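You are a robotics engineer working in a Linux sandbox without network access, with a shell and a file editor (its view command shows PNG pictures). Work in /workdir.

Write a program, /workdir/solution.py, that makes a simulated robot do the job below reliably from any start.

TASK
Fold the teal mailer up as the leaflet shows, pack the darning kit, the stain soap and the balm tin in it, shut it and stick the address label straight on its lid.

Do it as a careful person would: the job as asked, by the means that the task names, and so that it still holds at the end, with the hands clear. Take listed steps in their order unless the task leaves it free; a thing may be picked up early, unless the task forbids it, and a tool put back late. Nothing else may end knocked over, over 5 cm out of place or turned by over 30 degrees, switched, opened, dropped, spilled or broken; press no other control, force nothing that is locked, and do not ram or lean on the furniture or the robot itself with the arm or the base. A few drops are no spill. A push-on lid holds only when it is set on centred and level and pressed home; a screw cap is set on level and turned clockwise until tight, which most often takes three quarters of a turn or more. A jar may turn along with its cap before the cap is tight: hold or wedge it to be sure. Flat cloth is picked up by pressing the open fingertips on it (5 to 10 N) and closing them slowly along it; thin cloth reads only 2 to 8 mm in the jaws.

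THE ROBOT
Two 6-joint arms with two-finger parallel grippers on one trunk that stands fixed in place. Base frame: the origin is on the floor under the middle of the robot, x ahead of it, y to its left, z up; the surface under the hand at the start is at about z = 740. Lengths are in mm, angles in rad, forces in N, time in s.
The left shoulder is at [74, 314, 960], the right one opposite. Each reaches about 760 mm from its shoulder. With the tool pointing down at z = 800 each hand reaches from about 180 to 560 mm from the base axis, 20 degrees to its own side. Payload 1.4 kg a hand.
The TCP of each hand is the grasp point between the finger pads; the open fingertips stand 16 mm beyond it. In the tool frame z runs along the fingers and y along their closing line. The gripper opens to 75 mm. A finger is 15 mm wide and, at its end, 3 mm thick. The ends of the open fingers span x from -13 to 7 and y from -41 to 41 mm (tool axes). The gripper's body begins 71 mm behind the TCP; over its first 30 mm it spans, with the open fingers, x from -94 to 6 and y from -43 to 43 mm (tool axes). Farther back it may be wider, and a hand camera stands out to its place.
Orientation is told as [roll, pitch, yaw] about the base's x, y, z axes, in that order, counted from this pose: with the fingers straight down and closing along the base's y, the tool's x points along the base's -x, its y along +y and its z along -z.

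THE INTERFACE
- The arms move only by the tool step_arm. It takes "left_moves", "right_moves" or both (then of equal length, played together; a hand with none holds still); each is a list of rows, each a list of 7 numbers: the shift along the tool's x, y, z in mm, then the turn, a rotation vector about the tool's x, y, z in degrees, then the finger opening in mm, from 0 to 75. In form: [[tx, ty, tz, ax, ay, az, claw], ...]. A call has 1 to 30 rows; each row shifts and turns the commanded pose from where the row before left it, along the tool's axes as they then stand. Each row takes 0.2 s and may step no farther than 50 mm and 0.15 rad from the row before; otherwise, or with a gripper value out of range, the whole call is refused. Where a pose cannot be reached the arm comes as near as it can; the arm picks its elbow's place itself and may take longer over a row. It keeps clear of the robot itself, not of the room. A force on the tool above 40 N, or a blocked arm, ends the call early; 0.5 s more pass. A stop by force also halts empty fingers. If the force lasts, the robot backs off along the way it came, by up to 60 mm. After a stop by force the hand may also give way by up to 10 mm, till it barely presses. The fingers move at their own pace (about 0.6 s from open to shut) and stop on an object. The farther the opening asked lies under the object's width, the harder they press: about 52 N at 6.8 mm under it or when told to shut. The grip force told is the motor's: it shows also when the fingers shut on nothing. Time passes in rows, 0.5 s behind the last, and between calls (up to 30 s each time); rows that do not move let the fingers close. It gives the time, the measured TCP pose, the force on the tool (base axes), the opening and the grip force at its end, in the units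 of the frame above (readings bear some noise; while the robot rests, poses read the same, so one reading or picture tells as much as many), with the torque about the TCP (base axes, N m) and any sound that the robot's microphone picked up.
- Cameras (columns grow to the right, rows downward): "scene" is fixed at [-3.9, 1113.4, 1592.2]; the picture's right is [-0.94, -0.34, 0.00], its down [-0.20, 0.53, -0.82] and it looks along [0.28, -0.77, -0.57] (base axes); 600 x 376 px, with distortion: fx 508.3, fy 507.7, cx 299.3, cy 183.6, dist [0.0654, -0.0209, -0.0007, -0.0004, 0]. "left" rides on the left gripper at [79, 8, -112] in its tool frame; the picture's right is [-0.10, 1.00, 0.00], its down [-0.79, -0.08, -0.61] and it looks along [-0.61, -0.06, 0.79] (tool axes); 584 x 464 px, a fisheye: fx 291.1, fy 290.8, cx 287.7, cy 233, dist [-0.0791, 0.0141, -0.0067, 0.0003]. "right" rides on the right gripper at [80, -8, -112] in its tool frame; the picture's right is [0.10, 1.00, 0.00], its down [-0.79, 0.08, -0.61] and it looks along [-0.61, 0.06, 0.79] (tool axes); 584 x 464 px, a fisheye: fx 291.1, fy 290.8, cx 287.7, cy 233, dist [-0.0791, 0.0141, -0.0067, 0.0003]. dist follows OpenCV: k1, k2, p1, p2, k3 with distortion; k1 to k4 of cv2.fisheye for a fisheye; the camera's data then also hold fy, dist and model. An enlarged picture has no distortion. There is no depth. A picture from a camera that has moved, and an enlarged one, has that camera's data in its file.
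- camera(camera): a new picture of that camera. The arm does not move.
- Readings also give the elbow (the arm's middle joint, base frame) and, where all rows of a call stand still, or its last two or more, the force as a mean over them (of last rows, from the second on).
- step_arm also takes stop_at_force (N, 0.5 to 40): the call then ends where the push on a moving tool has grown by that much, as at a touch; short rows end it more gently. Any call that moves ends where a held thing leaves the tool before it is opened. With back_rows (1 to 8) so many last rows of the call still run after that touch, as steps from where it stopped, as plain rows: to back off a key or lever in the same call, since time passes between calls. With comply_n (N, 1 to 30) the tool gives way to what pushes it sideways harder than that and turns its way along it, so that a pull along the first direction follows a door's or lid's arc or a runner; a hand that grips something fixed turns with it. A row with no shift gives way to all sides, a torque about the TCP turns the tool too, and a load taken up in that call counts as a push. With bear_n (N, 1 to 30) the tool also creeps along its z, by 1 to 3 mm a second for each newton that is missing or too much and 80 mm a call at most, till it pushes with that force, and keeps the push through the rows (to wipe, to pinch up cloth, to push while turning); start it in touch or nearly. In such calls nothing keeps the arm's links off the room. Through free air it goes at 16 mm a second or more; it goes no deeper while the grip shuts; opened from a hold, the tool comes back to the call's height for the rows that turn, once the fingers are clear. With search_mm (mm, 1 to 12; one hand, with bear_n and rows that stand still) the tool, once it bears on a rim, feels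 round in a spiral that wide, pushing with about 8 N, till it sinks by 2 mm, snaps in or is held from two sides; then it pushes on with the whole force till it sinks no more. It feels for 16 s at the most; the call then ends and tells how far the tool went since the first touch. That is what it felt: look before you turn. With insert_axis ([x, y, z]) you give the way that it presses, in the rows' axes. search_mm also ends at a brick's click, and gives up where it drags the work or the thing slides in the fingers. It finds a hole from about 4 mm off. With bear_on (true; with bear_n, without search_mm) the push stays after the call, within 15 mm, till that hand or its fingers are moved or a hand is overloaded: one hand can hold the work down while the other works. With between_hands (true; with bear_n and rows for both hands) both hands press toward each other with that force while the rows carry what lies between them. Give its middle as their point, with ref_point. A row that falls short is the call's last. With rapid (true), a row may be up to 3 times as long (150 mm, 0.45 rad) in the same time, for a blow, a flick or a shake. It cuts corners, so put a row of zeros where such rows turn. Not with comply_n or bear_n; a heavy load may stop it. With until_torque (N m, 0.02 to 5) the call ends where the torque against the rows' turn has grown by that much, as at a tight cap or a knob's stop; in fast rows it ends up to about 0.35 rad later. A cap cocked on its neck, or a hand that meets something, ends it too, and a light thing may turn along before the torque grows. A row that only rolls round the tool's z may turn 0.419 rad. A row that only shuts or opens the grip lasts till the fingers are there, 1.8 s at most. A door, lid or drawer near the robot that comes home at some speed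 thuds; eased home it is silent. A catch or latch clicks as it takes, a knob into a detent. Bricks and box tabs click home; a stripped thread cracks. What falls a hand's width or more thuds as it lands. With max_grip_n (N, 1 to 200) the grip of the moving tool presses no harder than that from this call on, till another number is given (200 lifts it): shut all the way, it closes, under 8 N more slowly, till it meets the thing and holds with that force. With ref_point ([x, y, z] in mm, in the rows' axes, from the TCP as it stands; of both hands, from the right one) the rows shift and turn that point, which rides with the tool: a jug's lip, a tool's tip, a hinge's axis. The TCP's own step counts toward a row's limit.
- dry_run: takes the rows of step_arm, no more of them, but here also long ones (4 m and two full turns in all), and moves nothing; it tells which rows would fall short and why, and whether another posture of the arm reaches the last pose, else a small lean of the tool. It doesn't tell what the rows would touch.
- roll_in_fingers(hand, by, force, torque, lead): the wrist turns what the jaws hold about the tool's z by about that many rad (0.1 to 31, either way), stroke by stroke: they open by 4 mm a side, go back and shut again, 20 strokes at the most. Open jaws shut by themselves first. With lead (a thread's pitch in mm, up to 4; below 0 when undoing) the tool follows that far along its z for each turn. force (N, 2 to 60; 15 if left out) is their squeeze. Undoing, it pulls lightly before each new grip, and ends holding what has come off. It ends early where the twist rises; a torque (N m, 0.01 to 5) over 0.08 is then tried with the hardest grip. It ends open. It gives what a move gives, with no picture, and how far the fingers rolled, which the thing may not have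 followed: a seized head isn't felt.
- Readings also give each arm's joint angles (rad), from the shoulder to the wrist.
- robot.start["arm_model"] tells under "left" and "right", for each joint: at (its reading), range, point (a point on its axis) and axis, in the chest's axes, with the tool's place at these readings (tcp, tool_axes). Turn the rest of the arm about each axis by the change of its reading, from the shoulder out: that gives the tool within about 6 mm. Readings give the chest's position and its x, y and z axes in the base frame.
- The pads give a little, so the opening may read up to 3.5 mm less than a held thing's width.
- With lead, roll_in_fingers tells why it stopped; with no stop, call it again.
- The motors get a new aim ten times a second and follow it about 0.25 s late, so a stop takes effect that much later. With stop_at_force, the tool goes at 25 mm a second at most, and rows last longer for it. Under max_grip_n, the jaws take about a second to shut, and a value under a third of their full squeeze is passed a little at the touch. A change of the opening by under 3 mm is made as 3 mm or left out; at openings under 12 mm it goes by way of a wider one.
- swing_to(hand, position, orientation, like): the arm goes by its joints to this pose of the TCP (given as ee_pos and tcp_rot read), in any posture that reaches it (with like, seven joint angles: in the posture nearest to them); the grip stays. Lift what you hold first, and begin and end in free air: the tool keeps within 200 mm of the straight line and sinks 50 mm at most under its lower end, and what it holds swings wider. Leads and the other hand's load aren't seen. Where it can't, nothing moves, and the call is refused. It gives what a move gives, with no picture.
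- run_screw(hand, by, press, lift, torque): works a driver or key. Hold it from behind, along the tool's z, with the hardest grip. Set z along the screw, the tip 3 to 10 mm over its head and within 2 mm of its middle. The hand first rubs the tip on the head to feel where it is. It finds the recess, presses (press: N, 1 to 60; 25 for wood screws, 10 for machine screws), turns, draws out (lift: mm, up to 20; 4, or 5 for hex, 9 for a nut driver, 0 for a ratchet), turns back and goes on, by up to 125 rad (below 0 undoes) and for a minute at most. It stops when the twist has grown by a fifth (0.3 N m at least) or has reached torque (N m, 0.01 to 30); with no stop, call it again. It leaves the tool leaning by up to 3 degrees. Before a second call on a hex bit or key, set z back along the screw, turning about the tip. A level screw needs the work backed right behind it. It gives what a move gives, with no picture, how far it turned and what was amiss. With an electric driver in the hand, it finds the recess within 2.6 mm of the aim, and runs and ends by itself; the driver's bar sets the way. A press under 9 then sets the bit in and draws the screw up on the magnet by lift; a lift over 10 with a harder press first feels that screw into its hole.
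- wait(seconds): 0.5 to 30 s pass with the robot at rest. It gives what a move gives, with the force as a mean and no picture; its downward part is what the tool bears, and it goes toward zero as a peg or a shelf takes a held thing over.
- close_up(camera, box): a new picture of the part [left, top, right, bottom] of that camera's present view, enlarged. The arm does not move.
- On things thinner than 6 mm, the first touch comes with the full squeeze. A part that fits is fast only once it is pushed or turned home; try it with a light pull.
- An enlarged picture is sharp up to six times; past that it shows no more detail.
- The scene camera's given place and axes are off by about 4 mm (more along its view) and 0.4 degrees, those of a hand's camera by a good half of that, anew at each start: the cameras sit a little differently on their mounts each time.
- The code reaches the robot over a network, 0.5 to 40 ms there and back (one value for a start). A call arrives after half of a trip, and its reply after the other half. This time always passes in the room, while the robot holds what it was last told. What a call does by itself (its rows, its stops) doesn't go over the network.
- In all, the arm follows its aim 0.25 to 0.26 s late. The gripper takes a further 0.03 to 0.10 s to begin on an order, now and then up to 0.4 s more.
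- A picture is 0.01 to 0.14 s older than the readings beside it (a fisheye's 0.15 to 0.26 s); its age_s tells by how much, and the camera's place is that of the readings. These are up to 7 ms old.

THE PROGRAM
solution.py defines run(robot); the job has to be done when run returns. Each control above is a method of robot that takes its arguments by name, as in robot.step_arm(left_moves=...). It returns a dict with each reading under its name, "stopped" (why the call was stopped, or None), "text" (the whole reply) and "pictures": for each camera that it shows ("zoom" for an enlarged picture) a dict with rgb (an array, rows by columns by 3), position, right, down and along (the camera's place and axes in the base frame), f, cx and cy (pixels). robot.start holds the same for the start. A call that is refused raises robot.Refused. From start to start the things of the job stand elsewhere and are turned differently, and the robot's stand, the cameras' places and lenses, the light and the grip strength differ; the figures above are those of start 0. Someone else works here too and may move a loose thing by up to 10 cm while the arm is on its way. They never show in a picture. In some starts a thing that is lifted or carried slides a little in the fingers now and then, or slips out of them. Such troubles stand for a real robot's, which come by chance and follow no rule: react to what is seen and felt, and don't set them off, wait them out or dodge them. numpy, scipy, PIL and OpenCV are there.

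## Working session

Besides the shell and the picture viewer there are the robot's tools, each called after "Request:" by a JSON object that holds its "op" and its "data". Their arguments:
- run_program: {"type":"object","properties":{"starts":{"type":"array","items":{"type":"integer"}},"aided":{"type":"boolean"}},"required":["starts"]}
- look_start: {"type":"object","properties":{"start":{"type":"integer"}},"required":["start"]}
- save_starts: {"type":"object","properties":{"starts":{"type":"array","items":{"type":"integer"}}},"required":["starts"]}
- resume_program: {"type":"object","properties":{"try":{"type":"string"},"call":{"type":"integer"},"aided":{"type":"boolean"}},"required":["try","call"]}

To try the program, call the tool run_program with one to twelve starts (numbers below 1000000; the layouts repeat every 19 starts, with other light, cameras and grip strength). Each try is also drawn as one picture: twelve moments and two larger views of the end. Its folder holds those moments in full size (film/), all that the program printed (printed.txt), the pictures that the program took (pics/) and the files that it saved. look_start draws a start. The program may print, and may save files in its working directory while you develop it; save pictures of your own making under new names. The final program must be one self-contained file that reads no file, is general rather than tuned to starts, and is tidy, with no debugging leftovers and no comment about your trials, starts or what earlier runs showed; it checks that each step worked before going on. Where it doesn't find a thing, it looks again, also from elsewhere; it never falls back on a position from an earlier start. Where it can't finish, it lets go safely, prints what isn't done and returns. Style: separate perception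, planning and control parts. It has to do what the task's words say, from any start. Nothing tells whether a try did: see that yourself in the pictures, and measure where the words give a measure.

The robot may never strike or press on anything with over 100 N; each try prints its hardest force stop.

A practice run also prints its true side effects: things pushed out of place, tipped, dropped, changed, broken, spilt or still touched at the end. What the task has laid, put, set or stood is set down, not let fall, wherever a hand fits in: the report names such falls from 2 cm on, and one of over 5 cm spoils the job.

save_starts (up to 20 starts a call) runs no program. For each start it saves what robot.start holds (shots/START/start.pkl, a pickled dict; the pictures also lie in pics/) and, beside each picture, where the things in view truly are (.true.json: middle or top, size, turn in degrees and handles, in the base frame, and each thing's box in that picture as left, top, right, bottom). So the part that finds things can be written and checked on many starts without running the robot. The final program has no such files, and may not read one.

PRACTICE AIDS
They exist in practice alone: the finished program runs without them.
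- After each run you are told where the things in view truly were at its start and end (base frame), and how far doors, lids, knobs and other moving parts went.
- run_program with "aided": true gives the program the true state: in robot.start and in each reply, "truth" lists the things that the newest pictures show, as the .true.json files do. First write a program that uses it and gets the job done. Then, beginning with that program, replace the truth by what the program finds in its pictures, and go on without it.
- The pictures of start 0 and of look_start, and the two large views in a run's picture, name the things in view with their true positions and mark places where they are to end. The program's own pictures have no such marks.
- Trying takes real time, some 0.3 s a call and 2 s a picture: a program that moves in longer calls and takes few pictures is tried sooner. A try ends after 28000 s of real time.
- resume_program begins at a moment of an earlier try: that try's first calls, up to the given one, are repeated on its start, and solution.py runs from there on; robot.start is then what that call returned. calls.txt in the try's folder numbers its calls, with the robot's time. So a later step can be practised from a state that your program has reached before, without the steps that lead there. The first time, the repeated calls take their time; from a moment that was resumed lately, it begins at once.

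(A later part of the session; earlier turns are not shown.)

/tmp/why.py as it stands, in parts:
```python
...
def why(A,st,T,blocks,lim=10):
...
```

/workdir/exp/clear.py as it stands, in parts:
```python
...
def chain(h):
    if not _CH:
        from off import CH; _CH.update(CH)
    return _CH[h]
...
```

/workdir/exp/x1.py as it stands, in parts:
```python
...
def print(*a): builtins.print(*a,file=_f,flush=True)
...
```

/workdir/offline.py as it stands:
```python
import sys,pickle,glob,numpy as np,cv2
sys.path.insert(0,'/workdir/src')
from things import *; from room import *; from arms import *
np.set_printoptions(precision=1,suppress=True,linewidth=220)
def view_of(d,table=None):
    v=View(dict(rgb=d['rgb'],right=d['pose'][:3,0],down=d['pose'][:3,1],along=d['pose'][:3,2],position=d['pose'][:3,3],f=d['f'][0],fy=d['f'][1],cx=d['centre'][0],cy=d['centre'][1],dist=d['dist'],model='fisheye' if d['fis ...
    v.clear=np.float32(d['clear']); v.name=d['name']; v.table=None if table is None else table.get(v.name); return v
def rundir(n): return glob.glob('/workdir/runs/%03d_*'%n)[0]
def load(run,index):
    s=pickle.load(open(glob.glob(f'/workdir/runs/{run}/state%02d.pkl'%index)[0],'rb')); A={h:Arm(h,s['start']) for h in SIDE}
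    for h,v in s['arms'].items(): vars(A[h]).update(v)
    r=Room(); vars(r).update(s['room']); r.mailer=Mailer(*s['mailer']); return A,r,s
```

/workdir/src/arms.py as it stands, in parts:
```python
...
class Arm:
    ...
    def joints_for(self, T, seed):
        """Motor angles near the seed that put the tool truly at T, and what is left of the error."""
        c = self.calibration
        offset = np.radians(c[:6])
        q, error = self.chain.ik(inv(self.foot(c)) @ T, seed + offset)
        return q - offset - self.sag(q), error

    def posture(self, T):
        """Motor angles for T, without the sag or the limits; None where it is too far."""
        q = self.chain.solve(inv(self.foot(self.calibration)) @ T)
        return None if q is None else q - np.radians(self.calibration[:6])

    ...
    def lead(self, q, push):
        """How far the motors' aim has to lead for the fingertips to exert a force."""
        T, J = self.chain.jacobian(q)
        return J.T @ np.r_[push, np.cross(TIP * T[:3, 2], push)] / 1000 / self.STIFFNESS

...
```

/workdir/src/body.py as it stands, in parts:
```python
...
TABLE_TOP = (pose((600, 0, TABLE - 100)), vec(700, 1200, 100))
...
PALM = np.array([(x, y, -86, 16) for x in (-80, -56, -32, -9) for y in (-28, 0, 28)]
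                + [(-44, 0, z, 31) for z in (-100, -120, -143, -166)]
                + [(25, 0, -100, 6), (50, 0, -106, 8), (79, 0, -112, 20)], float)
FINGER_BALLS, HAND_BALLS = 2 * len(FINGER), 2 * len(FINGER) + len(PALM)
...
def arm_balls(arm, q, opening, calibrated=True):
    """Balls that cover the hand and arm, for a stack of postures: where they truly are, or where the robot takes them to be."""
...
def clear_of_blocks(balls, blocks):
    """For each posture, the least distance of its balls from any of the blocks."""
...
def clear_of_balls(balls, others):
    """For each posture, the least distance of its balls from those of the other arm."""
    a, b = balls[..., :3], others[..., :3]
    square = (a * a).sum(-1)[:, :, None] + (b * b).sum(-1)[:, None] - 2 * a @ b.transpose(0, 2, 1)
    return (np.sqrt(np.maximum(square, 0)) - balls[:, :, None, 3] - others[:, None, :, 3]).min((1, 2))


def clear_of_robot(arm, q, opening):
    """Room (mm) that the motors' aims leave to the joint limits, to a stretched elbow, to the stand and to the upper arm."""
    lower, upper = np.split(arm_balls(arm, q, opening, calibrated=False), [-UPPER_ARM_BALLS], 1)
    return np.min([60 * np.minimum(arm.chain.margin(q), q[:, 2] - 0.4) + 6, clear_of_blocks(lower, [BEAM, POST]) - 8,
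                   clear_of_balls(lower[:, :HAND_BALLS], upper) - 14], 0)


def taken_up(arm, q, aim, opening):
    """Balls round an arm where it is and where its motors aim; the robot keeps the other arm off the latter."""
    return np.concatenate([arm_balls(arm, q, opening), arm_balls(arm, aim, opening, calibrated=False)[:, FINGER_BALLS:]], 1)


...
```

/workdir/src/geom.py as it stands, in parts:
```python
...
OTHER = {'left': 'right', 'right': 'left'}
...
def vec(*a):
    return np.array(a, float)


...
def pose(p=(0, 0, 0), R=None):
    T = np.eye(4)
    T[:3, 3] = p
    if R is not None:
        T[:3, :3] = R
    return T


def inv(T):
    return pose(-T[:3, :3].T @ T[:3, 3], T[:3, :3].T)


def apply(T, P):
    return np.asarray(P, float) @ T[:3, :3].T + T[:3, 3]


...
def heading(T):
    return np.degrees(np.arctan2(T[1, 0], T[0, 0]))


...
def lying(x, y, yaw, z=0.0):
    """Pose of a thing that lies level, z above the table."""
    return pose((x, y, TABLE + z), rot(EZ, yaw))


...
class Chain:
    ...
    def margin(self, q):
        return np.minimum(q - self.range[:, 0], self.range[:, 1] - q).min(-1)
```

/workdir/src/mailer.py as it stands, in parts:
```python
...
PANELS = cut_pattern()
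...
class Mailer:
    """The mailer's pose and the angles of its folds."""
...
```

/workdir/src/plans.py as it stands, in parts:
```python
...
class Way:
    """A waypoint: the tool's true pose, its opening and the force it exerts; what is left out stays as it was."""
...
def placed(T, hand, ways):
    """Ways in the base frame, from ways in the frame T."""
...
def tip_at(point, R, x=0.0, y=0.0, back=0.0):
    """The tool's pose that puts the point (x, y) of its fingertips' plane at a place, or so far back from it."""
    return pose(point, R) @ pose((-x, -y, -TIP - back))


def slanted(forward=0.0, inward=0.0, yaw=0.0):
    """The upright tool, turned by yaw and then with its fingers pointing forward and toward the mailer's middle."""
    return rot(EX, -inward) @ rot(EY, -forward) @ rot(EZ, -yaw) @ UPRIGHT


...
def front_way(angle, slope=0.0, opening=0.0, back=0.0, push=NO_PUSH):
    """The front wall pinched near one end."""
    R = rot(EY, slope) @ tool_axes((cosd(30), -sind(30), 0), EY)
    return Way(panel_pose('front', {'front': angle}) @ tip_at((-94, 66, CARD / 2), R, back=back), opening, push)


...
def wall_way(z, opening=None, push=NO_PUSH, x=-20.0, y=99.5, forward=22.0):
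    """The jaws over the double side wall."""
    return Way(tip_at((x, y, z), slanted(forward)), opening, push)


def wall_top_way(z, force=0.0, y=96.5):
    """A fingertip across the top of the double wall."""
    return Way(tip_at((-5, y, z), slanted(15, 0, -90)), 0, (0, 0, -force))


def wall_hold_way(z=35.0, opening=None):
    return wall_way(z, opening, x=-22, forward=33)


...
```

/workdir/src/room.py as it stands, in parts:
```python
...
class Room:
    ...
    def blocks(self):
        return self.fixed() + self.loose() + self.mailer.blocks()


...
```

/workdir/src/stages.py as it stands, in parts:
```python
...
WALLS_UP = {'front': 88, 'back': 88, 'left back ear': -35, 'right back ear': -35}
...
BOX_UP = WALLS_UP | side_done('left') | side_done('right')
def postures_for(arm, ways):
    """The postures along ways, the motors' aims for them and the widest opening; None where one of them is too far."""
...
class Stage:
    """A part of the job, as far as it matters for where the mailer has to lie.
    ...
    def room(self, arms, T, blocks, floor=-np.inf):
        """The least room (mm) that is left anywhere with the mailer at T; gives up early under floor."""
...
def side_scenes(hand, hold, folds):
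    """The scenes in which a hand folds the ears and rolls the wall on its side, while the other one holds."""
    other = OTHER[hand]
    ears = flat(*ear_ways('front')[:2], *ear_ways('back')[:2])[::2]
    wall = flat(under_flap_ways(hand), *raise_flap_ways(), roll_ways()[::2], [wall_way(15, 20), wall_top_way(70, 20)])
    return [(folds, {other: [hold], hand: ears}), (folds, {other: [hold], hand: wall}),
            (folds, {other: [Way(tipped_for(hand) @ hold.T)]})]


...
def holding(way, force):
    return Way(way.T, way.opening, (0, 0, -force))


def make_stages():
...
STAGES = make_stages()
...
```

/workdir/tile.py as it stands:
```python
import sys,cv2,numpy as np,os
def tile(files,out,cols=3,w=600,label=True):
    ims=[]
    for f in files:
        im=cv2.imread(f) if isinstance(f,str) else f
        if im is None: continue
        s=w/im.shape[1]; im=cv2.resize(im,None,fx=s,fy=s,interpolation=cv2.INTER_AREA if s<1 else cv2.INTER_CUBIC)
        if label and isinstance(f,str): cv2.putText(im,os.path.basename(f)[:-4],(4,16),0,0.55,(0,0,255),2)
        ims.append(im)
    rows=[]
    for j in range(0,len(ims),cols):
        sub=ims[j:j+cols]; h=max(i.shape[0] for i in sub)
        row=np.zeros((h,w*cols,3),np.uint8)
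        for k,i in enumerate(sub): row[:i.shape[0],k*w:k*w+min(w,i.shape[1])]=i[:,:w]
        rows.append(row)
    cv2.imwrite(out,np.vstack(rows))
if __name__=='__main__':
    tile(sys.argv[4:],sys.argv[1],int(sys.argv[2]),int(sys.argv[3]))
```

```bash
cd /workdir && cat > /tmp/g1.py <<'E'
import sys; sys.path.insert(0,'/workdir')
from offline import *
from stages import *
A,r,s=load('105_start6',14); T=r.mailer.T
print(T[:3,3],heading(T),s['job']['places']['right'][:3,3],heading(s['job']['places']['right']))
L,R=A['left'],A['right']
def pair(q,op):
    a=arm_balls(R,q,op,False)[0]; b=arm_balls(L,L.command_q,L.width,False)[0]
    d=np.linalg.norm(a[:,None,:3]-b[None,:,:3],axis=2)-a[:,None,3]-b[None,:,3]
    i,j=np.unravel_index(d.argmin(),d.shape); return d.min().round(1),i-FINGER_BALLS,j-FINGER_BALLS
print(len(PALM))
for w in [wall_way(15,20),wall_way(92),wall_top_way(90),wall_top_way(79),wall_top_way(70,20),wall_top_way(70),wall_top_way(100)]:
    w=placed(T,'right',w); q=R.posture(w.T); q=R.joints_for(w.T,q)[0]
    if w.push is not None: q=q+R.lead(q,w.push)
    print(pair(q,0),np.round(q,2),R.chain.margin(q).round(2))
print(np.round(L.command_q,2), np.round(R.chain.range,2).T)
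E
python3 /tmp/g1.py; sed -n 218,227p runs/105_start6/calls.txt | cut -c1-250; cat tplace.py; cat /tmp/why.py
```

```text
[394.4  53.2 742.6] 8.327458608246669 [423.8  34.4 740. ] 7.094289046531516
19
(np.float64(62.6), np.int64(20), np.int64(20)) [0.7 0.6 1.8 0.3 1.8 0.5] 1.19
(np.float64(72.1), np.int64(8), np.int64(20)) [0.7 0.5 1.7 0.6 1.8 0.5] 0.93
(np.float64(13.8), np.int64(18), np.int64(20)) [0.6 0.5 1.8 0.6 1.7 2. ] 0.06
(np.float64(13.1), np.int64(18), np.int64(20)) [0.6 0.5 1.9 0.6 1.7 2. ] 0.06
(np.float64(75.4), np.int64(18), np.int64(6)) [0.6 0.6 1.9 0.7 1.7 2. ] 0.08
(np.float64(13.9), np.int64(18), np.int64(20)) [0.6 0.5 1.9 0.6 1.7 2. ] 0.06
(np.float64(16.0), np.int64(18), np.int64(20)) [0.6 0.4 1.8 0.7 1.7 2. ] 0.06
[0.6 0.4 2.4 0.1 1.9 0.7] [[-2.6 -1.5  0.  -1.5  0.  -2.1]
 [ 3.   2.1  3.   1.5  3.1  2.1]]
218 476.8 s step_arm
219 478.9 s step_arm
220 483.0 s step_arm
221 484.4 s step_arm
222 485.7 s step_arm
223 487.2 s step_arm
224 488.9 s step_arm
225 488.9 s close_up
226 489.0 s camera
227 489.0 s camera
from offline import *; from stages import *; from lay import layout; import time
S=make_stages()
def setup(n):
    st=pickle.load(open(f'shots/{n}/start.pkl','rb')); L=layout(n); m=L['teal mailer']; l=L['address label']
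    r=Room(); r.mailer=Mailer(lying(*m['centre'][:2],m['yaw']+90)); r.label=lying(*l['centre'][:2],l['yaw']+90,75); r.feeder=r.label@pose((38,0,-75)); r.far=apply(r.mailer.T,(316,0,0))[0]+80
    for k in ITEMS: r.items[k]=lying(*L[k]['centre'][:2],L[k]['yaw'])
    return {h:Arm(h,st) for h in SIDE},r
if __name__=='__main__':
  print('   '+''.join('%-20s'%k for k in S))
  for n in map(int,sys.argv[1:]) if sys.argv[1:] else range(19):
    A,r=setup(n); T=r.mailer.T; s='%2d '%n; t=time.time()
    for k,st in S.items():
        if k=='drag': s+='%3.0f,%4.0f,%3.0f:%3.0f    '%(*T[:2,3],heading(T),st.room(A,T,r.fixed())); continue
        G=st.place(A,r.fixed(),T,(lambda G:np.allclose(T,G,atol=.01) or can_drag(T,G) and S['drag'].room(A,G,r.fixed())>0) if k=='scoop' else None); s+='%3.0f,%4.0f,%3.0f:%3.0f%s   '%(*G[:2,3],heading(G),st.room(A,G,r.fixed()),'*' if np.allclose(G,T) else ' '); T=G
    print(s,'%.0fs'%(time.time()-t),flush=True)
import sys; sys.path.insert(0,'/workdir')
from tplace import *
def why(A,st,T,blocks,lim=10):
    for si,(_,ways) in enumerate(st.scenes):
        others=None
        print(' scene',si,'outline %.0f'%(clear_of_blocks(st.outline(T,si),blocks)[0]-6))
        for h,local in ways.items():
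            a=A[h]; p=postures_for(a,placed(T,h,local))
            if p is None: print(h,'far'); continue
            q,aims,o=p; b=arm_balls(a,q,o); lo,up=np.split(arm_balls(a,aims,o,False),[-6],1)
            lid=[(T@B,hf) for B,hf in st.shapes[si][1]]
            R={'joint':60*np.minimum(a.chain.margin(aims),aims[:,2]-.4)+6,'beam':clear_of_blocks(lo,[BEAM])-8,'self':clear_of_balls(lo[:,:HAND_BALLS],up)-14,'blocks':clear_of_blocks(b,blocks)-4,'lid':clear_of_blocks(b[:,HAND_BALLS:],lid)+4}
            if others is not None: R['other']=clear_of_balls(b,others)-20
            others=taken_up(a,*p) if len(q)==1 else b
            for k,v in R.items():
                if v.min()<lim:
                    i=v.argmin(); e=''
                    if k=='beam': j=np.argmin([clear_of_blocks(lo[i:i+1,j:j+1],[BEAM])[0] for j in range(lo.shape[1])]); e=(j-HAND_BALLS,lo[i,j].round())
                    if k=='joint': e=aims[i].round(2)
                    print('  ',h,k,v.round(),e)
if __name__=='__main__':
  for n in map(int,sys.argv[2:]):
    A,r=setup(n); print(n); why(A,S[sys.argv[1]],r.mailer.T,r.fixed())
```

```bash
cd /workdir && ls runs/105_start6/pics | tail -4; python3 tile.py v/a.png 2 640 $(ls runs/105_start6/pics/*.png | tail -3) $(ls runs/105_start0/pics/*.png | tail -3)
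```

```text
266_left.json
266_left.png
267_right.json
267_right.png
```

View /workdir/v/a.png

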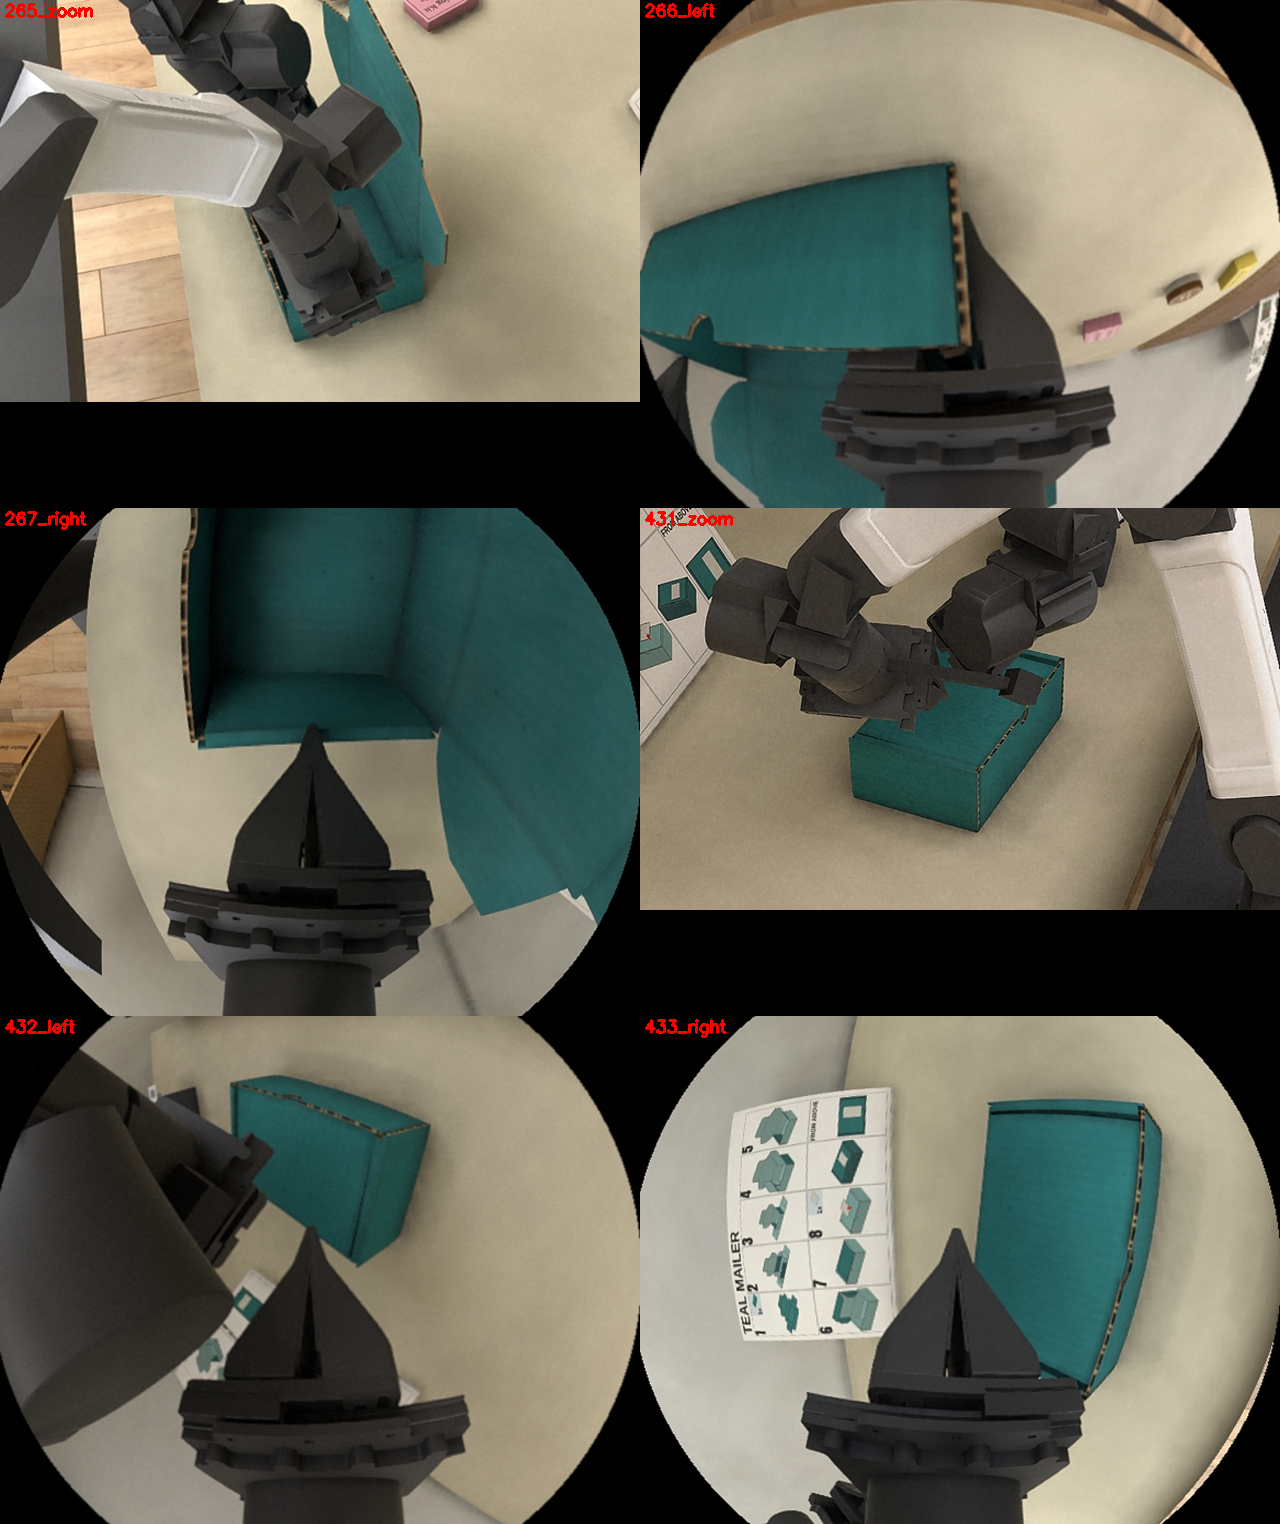

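```bash
cd /workdir && for s in 0 6 7; do grep -E 'places' runs/105_start$s/log.txt | cut -c1-220; done; grep -E '^==' runs/105_start6/log.txt | cut -c1-150 | tail -11;  grep -E '^==' runs/105_start7/log.txt | cut -c1-150 | tail -9; sed -n '/^== 10/,/^== 12/p' runs/105_start6/log.txt | cut -c1-150
```

```text
  places scoop 297,5,6 upright 415,5,14 back 425,5,-20 front 397,11,32 left 400,10,-6 right 426,56,8 pack 400,100,-10 tuck 428,88,-10 shut 416,1,-2
  places scoop 323,9,10 upright 415,5,14 back 425,5,-20 front 400,10,33 left 400,10,-6 right 424,34,7 pack 400,100,-10 tuck 428,88,-10 shut 419,-10,-3
  places scoop 329,10,14 upright 405,12,7 back 425,5,-20 front 360,16,22 left 400,10,-6 right 403,132,8 pack 400,100,-10 tuck 428,88,-10 shut 408,-25,-4
== 4 crease_back_wall call 100 t=177 TRUE 328,-3,5 t0 B81 L9 lw5
== 5 raise_front_wall call 117 t=227 TRUE 406,1,30 t1 B104 lbe-44 lw3
== 6 fold_ears('left',) call 130 t=266 TRUE 413,10,-6 t0 F86 B92 rbe-34
== 7 raise_flap('left',) call 145 t=312 TRUE 415,7,-8 t0 F85 lfe92 lbe85 lw6
== 8 roll_wall('left',) call 154 t=330 TRUE 412,1,-9 t0 F86 B82 lw7 rbe-34
== 9 lock_wall('left',) call 158 t=342 TRUE 412,1,-9 t0 F86 lfe90 lbe90 lw7 lo90 lt68 li112
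== 10 change_hands call 172 t=369 TRUE 413,2,-8 t0 F87 lfe90 lbe90 lw7 lo90 lt84 li95
== 11 fold_ears('right',) call 182 t=387 TRUE 429,31,7 t1 F87 B88 lfe90 lbe90 lw7 lo90 lt84 li96
== 12 raise_flap('right',) call 197 t=433 TRUE 384,50,5 t0 F86 B89 lfe90 lbe90 lo90 lt82 li98
== 13 roll_wall('right',) call 208 t=453 TRUE 396,52,9 t1 F86 lfe90 lbe90 lo90 lt81 li100 rfe93
== 14 lock_wall('right',) call 214 t=470 TRUE 392,53,8 t0 lfe90 lbe90 lo90 lt81 li100 rfe90 rbe90 ro90 rt74 ri106
== 6 fold_ears('left',) call 124 t=264 TRUE 408,13,-5 t0 F87 B92 rbe-34
== 7 raise_flap('left',) call 139 t=310 TRUE 412,10,-7 t0 F85 lfe92 lbe86 lw6
== 8 roll_wall('left',) call 148 t=327 TRUE 407,1,-9 t0 F87 B82 lw7 rbe-33
== 9 lock_wall('left',) call 152 t=340 TRUE 408,1,-9 t0 F87 lfe90 lbe90 lw7 lo90 lt69 li111
== 10 change_hands call 165 t=367 TRUE 407,2,-8 t0 F88 lfe90 lbe90 lw7 lo90 lt87 li92
== 11 fold_ears('right',) call 175 t=386 TRUE 405,123,7 t1 F88 B88 lfe90 lbe90 lw7 lo90 lt87 li93
== 12 raise_flap('right',) call 190 t=431 TRUE 405,126,8 t1 F88 lfe90 lbe90 lw7 lo90 lt87 li93
== 13 roll_wall('right',) call 201 t=451 TRUE 405,129,8 t1 F88 lfe90 lbe90 lw7 lo90 lt88 li93
== 14 lock_wall('right',) call 207 t=468 TRUE 405,130,8 t0 lfe90 lbe90 lo90 lt88 li93 rfe90 rbe90 ro90 rt72 ri108
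== 10 change_hands call 172 t=369 TRUE 413,2,-8 t0 F87 lfe90 lbe90 lw7 lo90 lt84 li95
  fit12 c174 v1 sup 0.95 n229 err [-1.1  0.8 -0.2] -0 B87~2/88 L2~3/-1 14<inspect:1895<hold_wall:2179<chang
  fit13 c176 v1 sup 0.88 n223 err [ 0.3  3.8 -1. ] -0  14<approach:1906<hold_wall:2180<chan
  pinch left 9.0 True
== 11 fold_ears('right',) call 182 t=387 TRUE 429,31,7 t1 F87 B88 lfe90 lbe90 lw7 lo90 lt84 li96
  fit14 c184 v1 sup 0.97 n277 err [-2.2  1.6 -0.2] -0 F86~2/86 B89~1/88 L-1~2/? rbe-36~2/? 14<inspect:1895<fold_ears:2105<_run_
  fit15 c191 v1 sup 0.96 n266 err [ 0.8 -0.9  0.5] -0 F87~2/86 B90~1/89 L-3~2/? rfe82~25/? 14<inspect:1895<fold_ears:2114<_run_
  fit16 c198 v1 sup 0.95 n207 err [ 1.9 -1.3  0. ] -1 F86~1/86 B91~1/89 L-3~2/? rbe82~25/? 14<inspect:1895<fold_ears:2114<_run_
== 12 raise_flap('right',) call 197 t=433 TRUE 384,50,5 t0 F86 B89 lfe90 lbe90 lo90 lt82 li98
```

```bash
cd /workdir && cat > /tmp/g2.py <<'E'
import sys; sys.path.insert(0,'/workdir')
from offline import *
from stages import *
for f in sorted(glob.glob('runs/105_start6/look*.pkl'))[-6:]:
    d=pickle.load(open(f,'rb')); print(f,d['fit'][0][:3,3],round(heading(d['fit'][0])),d['spread'])
for i in (11,12,13,14):
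    A,r,s=load('105_start6',i); L=A['left']
    print(i,r.mailer.T[:3,3],'tip',apply(inv(r.mailer.T)@L.pose,(0,0,16)),'aim',apply(inv(r.mailer.T)@L.aim,(0,0,16)),apply(L.pose,(0,0,16)),L.width,L.grip)
for st in (0,7):
  for i in (11,12,13,14):
    A,r,s=load('105_start%d'%st,i); L=A['left']
    print(i,r.mailer.T[:3,3],'tip',apply(inv(r.mailer.T)@L.pose,(0,0,16)),'aim',apply(inv(r.mailer.T)@L.aim,(0,0,16)),apply(L.pose,(0,0,16)),L.width,L.grip)
E
python3 /tmp/g2.py; ls runs/105_start6/film; sed -n 182,198p runs/105_start6/calls.txt
```

```text
runs/105_start6/look174.pkl [412.    3.  740.8] -9 (8, 8, 1, 0.2, 0.2, 4)
runs/105_start6/look184.pkl [382.   52.6 740.8] 5 (8, 8, 1, 0.2, 0.2, 4)
runs/105_start6/look191.pkl [385.2  50.4 741.5] 4 (8, 8, 1, 0.2, 0.2, 4)
runs/105_start6/look198.pkl [386.4  49.1 741. ] 4 (8, 8, 1, 0.2, 0.2, 4)
runs/105_start6/look207.pkl [395.5  53.4 742.1] 9 (8, 8, 1, 0.2, 0.2, 4)
runs/105_start6/look209.pkl [394.4  53.2 742.6] 8 (8, 8, 1, 0.2, 0.2, 4)
11 [423.8  34.4 740. ] tip [-21.3  95.4  33.8] aim [-22.   99.5  35. ] [390.9 126.5 773.8] 8.7 55.2
12 [386.4  49.1 741. ] tip [-33.8  99.8   4.4] aim [ 8.8 80.9 34. ] [345.9 146.5 745.5] 8.8 54.5
13 [394.4  53.2 742.6] tip [-30.4  96.5   4.5] aim [ 6.5 77.1 32.4] [350.4 144.3 747.1] 8.5 55.0
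14 [394.4  53.2 742.6] tip [-33.   98.3   3.5] aim [ 6.5 77.1 32.4] [347.6 145.8 746. ] 8.5 54.9
11 [426.2  55.7 740. ] tip [-26.5  95.9  32.5] aim [-22.   99.5  35. ] [386.6 147.  772.5] 8.7 51.4
12 [426.6  50.3 740.5] tip [-29.4 102.4  31.9] aim [-24.3 104.3  34.5] [385.7 148.7 772.5] 8.7 51.8
13 [427.1  54.8 741.3] tip [-27.4  99.8  31.3] aim [-22.5 100.6  33.7] [385.8 149.7 772.6] 8.7 52.0
14 [427.1  54.8 741.3] tip [-27.7 101.4  31.3] aim [-22.5 100.6  33.7] [385.3 151.2 772.6] 8.7 52.2
11 [403.2 132.3 740. ] tip [-21.5  93.2  36.3] aim [-22.   99.5  35. ] [369.6 221.8 776.3] 8.8 50.8
12 [406.7 123.7 741.5] tip [-24.6 104.2  34.5] aim [-24.6 108.4  33.5] [368.8 223.9 776. ] 8.6 51.2
13 [402.9 130.3 742.8] tip [-21.4  99.8  33. ] aim [-20.7 101.6  32.2] [367.9 226.1 775.8] 8.6 51.1
14 [402.9 130.3 742.8] tip [-21.1 101.2  32.9] aim [-20.7 101.6  32.2] [368.  227.5 775.7] 8.8 50.9
00_0s.png
01_26s.png
02_45s.png
03_75s.png
04_106s.png
05_134s.png
06_158s.png
07_216s.png
08_276s.png
09_346s.png
10_406s.png
11_489s.png
182 387.2 s step_arm
183 389.8 s step_arm
184 389.8 s camera
185 391.3 s step_arm
186 392.9 s step_arm
187 397.2 s step_arm
188 405.7 s wait
189 408.2 s step_arm
190 410.1 s step_arm
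191 410.1 s camera
192 411.4 s step_arm
193 413.4 s step_arm
194 418.9 s step_arm
195 427.4 s wait
196 430.5 s step_arm
197 432.9 s step_arm
198 432.9 s camera
```

```bash
cd /workdir && sed -n '/^class Chain/,$p' src/geom.py; grep -n "def to_rpy" -A14 src/geom.py; grep END runs/102_start2/log.txt | cut -c1-200;  grep -E '^== (18|19|20)' runs/102_start2/log.txt | cut -c1-200; cat src/mailer.py | sed -n 1,70p
```

```text
class Chain:
    """Forward and inverse kinematics of one arm, from the model that the robot tells."""
    USED = [0, 1, 3, 4, 5, 6]

    def __init__(self, model, chest):
        def pick(key):
            return np.array(model[key], float)[self.USED]
        self.at, self.range = pick('at'), pick('range')
        self.point = pick('point') + chest
        self.axis = unit(pick('axis'))
        self.cross = np.array([cross_matrix(a) for a in self.axis])
        axes = Rotation.from_matrix(np.array(model['tool_axes']).T).as_matrix()
        self.home = pose(np.array(model['tcp']) + chest, axes)

    def solve(self, T):
        """Joint angles for pose T in closed form (limits not applied), or None where it is too far."""
        P, A = self.point, self.axis
        z0, z = self.home[:3, 2], T[:3, 2]
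        wrist0 = P[5] + z0 * (z0 @ (P[4] - P[5]))
        wrist = apply(T @ inv(self.home), wrist0)
        out0 = np.cross(A[1], EZ)
        out0 *= np.sign(out0 @ (wrist0 - P[0]))
        out = unit((wrist - P[0]) * (1, 1, 0))

        def planar(v, ahead=out0):
            return complex(v @ ahead, v[2])
        upper, fore, hand = planar(P[2] - P[1]), planar(P[3] - P[2]), planar(wrist0 - P[3])
        pitch = np.angle(planar(z, out) / planar(z0))
        span = planar(wrist - P[0], out) - planar(P[1] - P[0]) - hand * np.exp(1j * pitch)
        c = (abs(upper) ** 2 + abs(span) ** 2 - abs(fore) ** 2) / (2 * abs(upper) * abs(span))
        if abs(c) > 1:
            return None
        elbow = abs(upper) * np.exp(1j * (np.angle(span) + np.arccos(c)))
        turns = np.diff([0, np.angle(elbow / upper), np.angle((span - elbow) / fore), pitch])
        side = np.cross(out0, EZ)
        change = np.zeros(6)
        change[0] = np.arctan2(np.cross(out0, out)[2], out0 @ out) * A[0][2]
        change[1:4] = turns * np.sign(A[1:4] @ side)
        rest = exp_rot(-side * pitch) @ exp_rot(-A[0] * change[0]) @ T[:3, :3]
        change[4] = np.arctan2(np.cross(z0, rest[:, 2]) @ A[4], z0 @ rest[:, 2])
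        x0, x = self.home[:3, 0], exp_rot(-A[4] * change[4]) @ rest[:, 0]
        change[5] = np.arctan2(np.cross(x0, x) @ A[5], x0 @ x)
        middle = self.range.mean(1)
        return middle + wrap(self.at + change - middle, 2 * np.pi)

    def frames(self, q):
        """Tool pose, and a point on and the direction of each joint's axis; q may be a stack of postures."""
        turn = (q - self.at)[..., None, None]
        joints = np.zeros(q.shape + (4, 4))
        joints[..., :3, :3] = np.eye(3) + np.sin(turn) * self.cross + (1 - np.cos(turn)) * (self.cross @ self.cross)
        joints[..., :3, 3] = self.point - np.einsum('...jab,jb->...ja', joints[..., :3, :3], self.point)
        joints[..., 3, 3] = 1
        for j in range(1, 6):
            joints[..., j, :, :] = joints[..., j - 1, :, :] @ joints[..., j, :, :]
        R = joints[..., :3, :3]
        return (joints[..., 5, :, :] @ self.home, np.einsum('...jab,jb->...ja', R, self.point) + joints[..., :3, 3],
                np.einsum('...jab,jb->...ja', R, self.axis))

    def fk(self, q):
        return self.frames(q)[0]

    def jacobian(self, q):
        T, points, axes = self.frames(q)
        return T, np.vstack([np.cross(axes, T[:3, 3] - points).T, axes.T])

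    def ik(self, T, q0, steps=40):
        """Joint angles (limits not applied) nearest to q0 for pose T, and the remaining error."""
        q = np.array(q0, float)
        weight = vec(1, 1, 1, 200, 200, 200)
        for _ in range(steps):
            now, J = self.jacobian(q)
            e = np.r_[T[:3, 3] - now[:3, 3], rotvec(T[:3, :3] @ now[:3, :3].T)] * weight
            if np.linalg.norm(e) < 0.05:
                break
            J = J * weight[:, None]
            dq = np.linalg.solve(J.T @ J + 30 * np.eye(6), J.T @ e)
            q += dq * min(1.0, 0.4 / np.abs(dq).max())
        return q, np.linalg.norm(e)

    def margin(self, q):
        return np.minimum(q - self.range[:, 0], self.range[:, 1] - q).min(-1)
116:def to_rpy(R):
117-    M = R @ DOWN.T
118-    return np.arctan2(M[2, 1], M[2, 2]), -np.arcsin(M[2, 0]), np.arctan2(M[1, 0], M[0, 0])
119-
120-
121-class Chain:
122-    """Forward and inverse kinematics of one arm, from the model that the robot tells."""
123-    USED = [0, 1, 3, 4, 5, 6]
124-
125-    def __init__(self, model, chest):
126-        def pick(key):
127-            return np.array(model[key], float)[self.USED]
128-        self.at, self.range = pick('at'), pick('range')
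129-        self.point = pick('point') + chest
130-        self.axis = unit(pick('axis'))
== END call 367 t=806 cpu 27 TRUE 409,33,-4 t0 lfe90 lbe90 lw102 lo90 lt88 li91 rfe90 ro90 rt89
== 18 shut_lid call 309 t=681 TRUE 411,14,-1 t0 B90 T44 lw103 lt88 rbe90 rw172 ro90 rt89 ri90
== 19 stick_label call 328 t=730 TRUE 411,33,-4 t0 F89 B91 L91 T88 lfe90 lbe90 lw102 lo90 lt88 li91
== 20 smooth_label call 351 t=777 TRUE 409,33,-4 t0 F89 B91 L91 T89 lbe90 lw102 lo90 lt88 li91 rt89
import numpy as np
from geom import *

CARD = 3.0


def both_halves(half):
    return half + [(x, -y) for x, y in half[::-1]]


def cut_pattern():
    """The blank's panels: name -> (parent, point on the crease, its axis, outline).

    The mailer's frame lies under the middle of its base, x toward the lid and y to the left.
    """
    ear = [(65.5, 100), (66, 155), (70, 159), (113, 159), (127, 133), (129, 100)]
    wing = [(134, 92), (138, 107), (150, 123), (170, 139.5), (186, 149.5), (227, 150), (248, 92)]
    panels = {
        'base': (None, (0, 0), EY, both_halves([(-64, 103), (64, 103)])),
        'front': ('base', (-64, 0), EY, both_halves([(-121, 0.1), (-124, 7), (-131, 10), (-131, 100), (-64, 100)])),
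        'back': ('base', (64, 0), -EY, both_halves([(64, 100), (132.5, 100)])),
        'lid': ('back', (132.5, 0), -EY, both_halves([(132.5, 92), (255, 92)])),
        'tuck': ('lid', (255, 0), -EY, both_halves([(255, 87), (296, 87), (310, 81), (316, 67)])),
    }
    for side, s in SIDE.items():
        for name, parent, y, outline in (
                ('front ear', 'front', 100, [(-x, y) for x, y in ear]),
                ('back ear', 'back', 100, ear),
                ('wing', 'lid', 92, wing),
                ('outer', 'base', 103, [(-64, 103), (-64, 171), (64, 171), (64, 103)]),
                ('top', side + ' outer', 171, [(-62, 171), (-62, 178), (62, 178), (62, 171)]),
                ('inner', side + ' top', 178, [(-60, 178), (-58, 242.6), (58, 242.6), (60, 178)])):
            panels[f'{side} {name}'] = (parent, (0, s * y), s * EX, [(x, s * y) for x, y in outline])
    return {name: (parent, vec(*point, CARD / 2), axis, np.array([(*p, CARD / 2) for p in outline], float))
            for name, (parent, point, axis, outline) in panels.items()}


PANELS = cut_pattern()


def panel_pose(name, folds):
    """Where the folds (degrees, by panel) take a panel of the flat blank."""
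    parent, point, axis, _ = PANELS[name]
    if parent is None:
        return np.eye(4)
    return panel_pose(parent, folds) @ hinge(point, axis, folds.get(name, 0.0))


class Mailer:
    """The mailer's pose and the angles of its folds."""

    def __init__(self, T, folds=None):
        self.T, self.folds = T, {name: 0.0 for name in PANELS} | (folds or {})

    def changed(self, T=None, folds=None):
        return Mailer(self.T if T is None else T, self.folds | (folds or {}))

    def poses(self):
        poses = {None: self.T}
        for name, (parent, point, axis, _) in PANELS.items():
            poses[name] = poses[parent] @ hinge(point, axis, self.folds[name])
        return np.array([poses[name] for name in PANELS])

    def blocks(self):
        """Each panel as a thin block: (pose of its middle, half sizes)."""
        blocks = []
        for T, (_, _, _, outline) in zip(self.poses(), PANELS.values()):
            low, high = outline.min(0), outline.max(0)
            blocks.append((T @ pose((low + high) / 2), (high - low + (0, 0, CARD)) / 2))
        return blocks
```

```bash
cd /workdir && cat > /tmp/g3.py <<'E'
import sys; sys.path.insert(0,'/workdir')
from offline import *
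from stages import *
A,r,s=load('105_start6',14)
res=[]
for fw in (10,15,22,28):
  for inw in (0,8,16):
    for yaw in (-90,-70,-55,55,70,90):
        row=[]
        for hand,hold,folds,places in (('right',holding(wall_hold_way(),14),BOX_UP,[(394,53,8),(426,56,8),(403,132,8),(400,62,0)]),('left',holding(front_way(90),14),WALLS_UP,[(400,10,-6),(412,0,-9)])):
            ways=[Way(tip_at((-5,96.5,z),slanted(fw,inw,yaw)),0,(0,0,-f)) for z,f in ((70,0),(70,20),(95,0))]
            st=Stage((0,0,0),(folds,{OTHER[hand]:[hold],hand:ways}))
            row+=[st.room(A,lying(*p),[TABLE_TOP][:0]+[(pose((2000,0,0)),vec(1,1,1))]) for p in places]
            m=Mailer(lying(*places[0]),folds); q=postures_for(A[hand],placed(m.T,hand,ways))
            row.append(clear_of_blocks(arm_balls(A[hand],q[0],0),m.blocks()[2:5]+[b for b,n in zip(m.blocks(),PANELS) if 'wing' in n]).min() if q else -99)
        res.append((min(row),fw,inw,yaw,np.round(row)))
res.sort(key=lambda x:-x[0])
for x in res[:12]: print(x)
print([x for x in res if x[1:4]==(15,0,-90)])
E
python3 /tmp/g3.py
```

```text
(np.float64(-13.989893330079326), 10, 0, -90, array([-14.,  11., -11.,  -1.,  23.,  15.,  18.,  24.]))
(np.float64(-13.989893330079326), 10, 0, -70, array([-14.,  14., -11.,   0.,   9.,  16.,  17.,  12.]))
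(np.float64(-13.989893330079326), 10, 0, -55, array([-14.,   4., -11.,   0.,  -1.,   6.,   8.,   2.]))
(np.float64(-13.989893330079326), 10, 0, 55, array([-14.,   0., -11.,   0.,  -2.,  -0.,  -2.,  -4.]))
(np.float64(-13.989893330079326), 10, 0, 70, array([-14.,  10., -11.,   0.,   7.,   9.,   8.,   5.]))
(np.float64(-13.989893330079326), 10, 0, 90, array([-14.,  15., -11.,   0.,  23.,  13.,  13.,  20.]))
(np.float64(-13.989893330079326), 10, 8, -90, array([-14.,  14., -11.,   0.,  40.,  18.,  21.,  44.]))
(np.float64(-13.989893330079326), 10, 8, -70, array([-14.,  15., -11.,   0.,  30.,  38.,  41.,  31.]))
(np.float64(-13.989893330079326), 10, 8, -55, array([-14.,  15., -11.,   0.,  10.,  30.,  32.,  10.]))
(np.float64(-13.989893330079326), 10, 8, 55, array([-14.,   4., -11.,   0.,   1.,   3.,   1.,  -1.]))
(np.float64(-13.989893330079326), 10, 8, 70, array([-14.,  12., -11.,   0.,   9.,  11.,  10.,   7.]))
(np.float64(-13.989893330079326), 10, 8, 90, array([-14.,  15., -11.,   0.,  23.,  25.,  23.,  21.]))
[(np.float64(-13.989893330079326), 15, 0, -90, array([-14.,  11., -11.,  -2.,  38.,  14.,  18.,  38.]))]
```

```bash
cd /workdir && cat > /tmp/g3.py <<'E'
import sys; sys.path.insert(0,'/workdir'); sys.path.insert(0,'/tmp')
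from offline import *
from stages import *
from why import why
A,r,s=load('105_start6',14)
far=[(pose((2000,0,0)),vec(1,1,1))]
for p in [(394,53,8),(403,132,8)]: print(p); why(A,STAGES['right'],lying(*p),far)
res=[]
for fw in (10,15,22,28):
  for inw in (0,8,16):
    for yaw in (-90,-70,-55,70,90):
        row=[]
        for hand,hold,folds,places in (('right',holding(wall_hold_way(),14),BOX_UP,[(394,53,8),(426,56,8),(403,132,8),(400,62,0),(400,62,16)]),('left',holding(front_way(90),14),WALLS_UP,[(400,10,-6),(412,0,-12)])):
            ways=[Way(tip_at((-5,96.5,z),slanted(fw,inw,yaw)),0,(0,0,-f)) for z,f in ((70,0),(70,20),(95,0))]
            for p in places:
                m=Mailer(lying(*p),folds); q=postures_for(A[hand],placed(m.T,hand,ways)); o=postures_for(A[OTHER[hand]],placed(m.T,OTHER[hand],[hold]))
                if q is None: row.append(-99); continue
                b=arm_balls(A[hand],q[0],0)
                row.append(min(clear_of_robot(A[hand],q[1],0).min(),clear_of_balls(b,taken_up(A[OTHER[hand]],*o)).min()-20,clear_of_blocks(b,m.blocks()[2:5]+[b for b,n in zip(m.blocks(),PANELS) if 'wing' in n]).min()))
        res.append((round(min(row)),fw,inw,yaw,np.round(row)))
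res.sort(key=lambda x:-x[0])
for x in res[:10]: print(x)
print([x for x in res if x[1:4]==(15,0,-90)])
E
python3 /tmp/g3.py
```

```text
(394, 53, 8)
 scene 0 outline 1655
   left beam [-14.] (np.int64(-1), array([175., 150., 830.,  20.]))
 scene 1 outline 1655
   left beam [-14.] (np.int64(-1), array([175., 150., 830.,  20.]))
 scene 2 outline 1655
(403, 132, 8)
 scene 0 outline 1646
   left beam [-11.] (np.int64(-1), array([178., 223., 834.,  20.]))
 scene 1 outline 1646
   left beam [-11.] (np.int64(-1), array([178., 223., 834.,  20.]))
   right joint [51. 51. 54. 57. 41. 41. 60. 77. 75. 75. 55. 46. 57. 68. 69. 51. 48. 66.  2.] [0.7 0.8 1.6 0.8 1.7 2.1]
 scene 2 outline 1646
(36, 22, 16, -55, array([39., 39., 38., 36., 39., 39., 39.]))
(34, 22, 8, -55, array([34., 34., 34., 34., 34., 34., 34.]))
(34, 28, 8, -55, array([45., 46., 37., 34., 46., 38., 38.]))
(34, 28, 16, -55, array([45., 46., 36., 34., 51., 41., 50.]))
(33, 15, 16, 90, array([41., 40., 46., 49., 33., 39., 35.]))
(32, 22, 16, 90, array([41., 45., 56., 50., 32., 35., 35.]))
(32, 28, 16, 90, array([42., 45., 54., 48., 32., 32., 32.]))
(27, 22, 16, 70, array([36., 40., 47., 47., 27., 41., 41.]))
(27, 28, 16, 70, array([37., 41., 55., 52., 27., 39., 39.]))
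(26, 15, 16, -55, array([26., 26., 26., 26., 26., 26., 26.]))
[(-2, 15, 0, -90, array([ 7., 11.,  1., -2., -2., 14., 18.]))]
```

```bash
cd /workdir && python3 - <<'E'
p='src/plans.py';s=open(p).read()
s=s.replace("""def wall_top_way(z, force=0.0, y=96.5):
    \"\"\"A fingertip across the top of the double wall.\"\"\"
    return Way(tip_at((-5, y, z), slanted(15, 0, -90)), 0, (0, 0, -force))""","""def wall_top_way(z, force=0.0):
    \"\"\"A fingertip across the inner edge of the double wall's top.\"\"\"
    return Way(tip_at((-5, 95.5, z), slanted(22, 8, -55)), 0, (0, 0, -force))""")
open(p,'w').write(s)
p='src/stages.py';s=open(p).read()
s=s.replace("[wall_way(15, 20), wall_top_way(70, 20)])","[wall_way(15, 20), wall_way(92), wall_top_way(70, 20)])")
open(p,'w').write(s)
E
cat > /tmp/g4.py <<'E'
import sys; sys.path.insert(0,'/workdir'); sys.path.insert(0,'/tmp')
from offline import *
import stages; from stages import *
from why import why
A,r,s=load('105_start6',14)
far=[(pose((2000,0,0)),vec(1,1,1))]
for fw,x in ((33,-22),(27,-22),(22,-22),(18,-25),(22,-10)):
    stages.wall_hold_way=lambda z=35.,opening=None: wall_way(z,opening,x=x,forward=fw)
    S=make_stages()
    print(fw,x,[(k,[round(S[k].room(A,lying(*p),far)) for p in ps]) for k,ps in (('right',[(394,53,8),(403,132,8),(380,132,8),(400,62,8),(425,55,8),(380,100,0)]),('pack',[(400,100,-10)]),('tuck',[(428,88,-10),(410,88,-10)]),('shut',[(402,0,0),(416,1,-2),(400,-25,-4)]))])
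E
python3 /tmp/g4.py
```

```text
33 -22 [('right', [-14, -11, -33, -9, 14, -21]), ('pack', [15]), ('tuck', [14, -2]), ('shut', [-6, 9, 0])]
27 -22 [('right', [-1, 4, -18, 4, 15, -7]), ('pack', [15]), ('tuck', [21, 17]), ('shut', [9, 13, 14])]
22 -22 [('right', [8, 17, -3, 10, 14, -7]), ('pack', [15]), ('tuck', [21, 19]), ('shut', [-2, -4, -2])]
18 -25 [('right', [9, 19, 8, 10, 14, -7]), ('pack', [15]), ('tuck', [19, 19]), ('shut', [-13, -15, -14])]
22 -10 [('right', [9, 20, 8, 11, 15, -7]), ('pack', [15]), ('tuck', [19, 19]), ('shut', [-14, -15, -14])]
```

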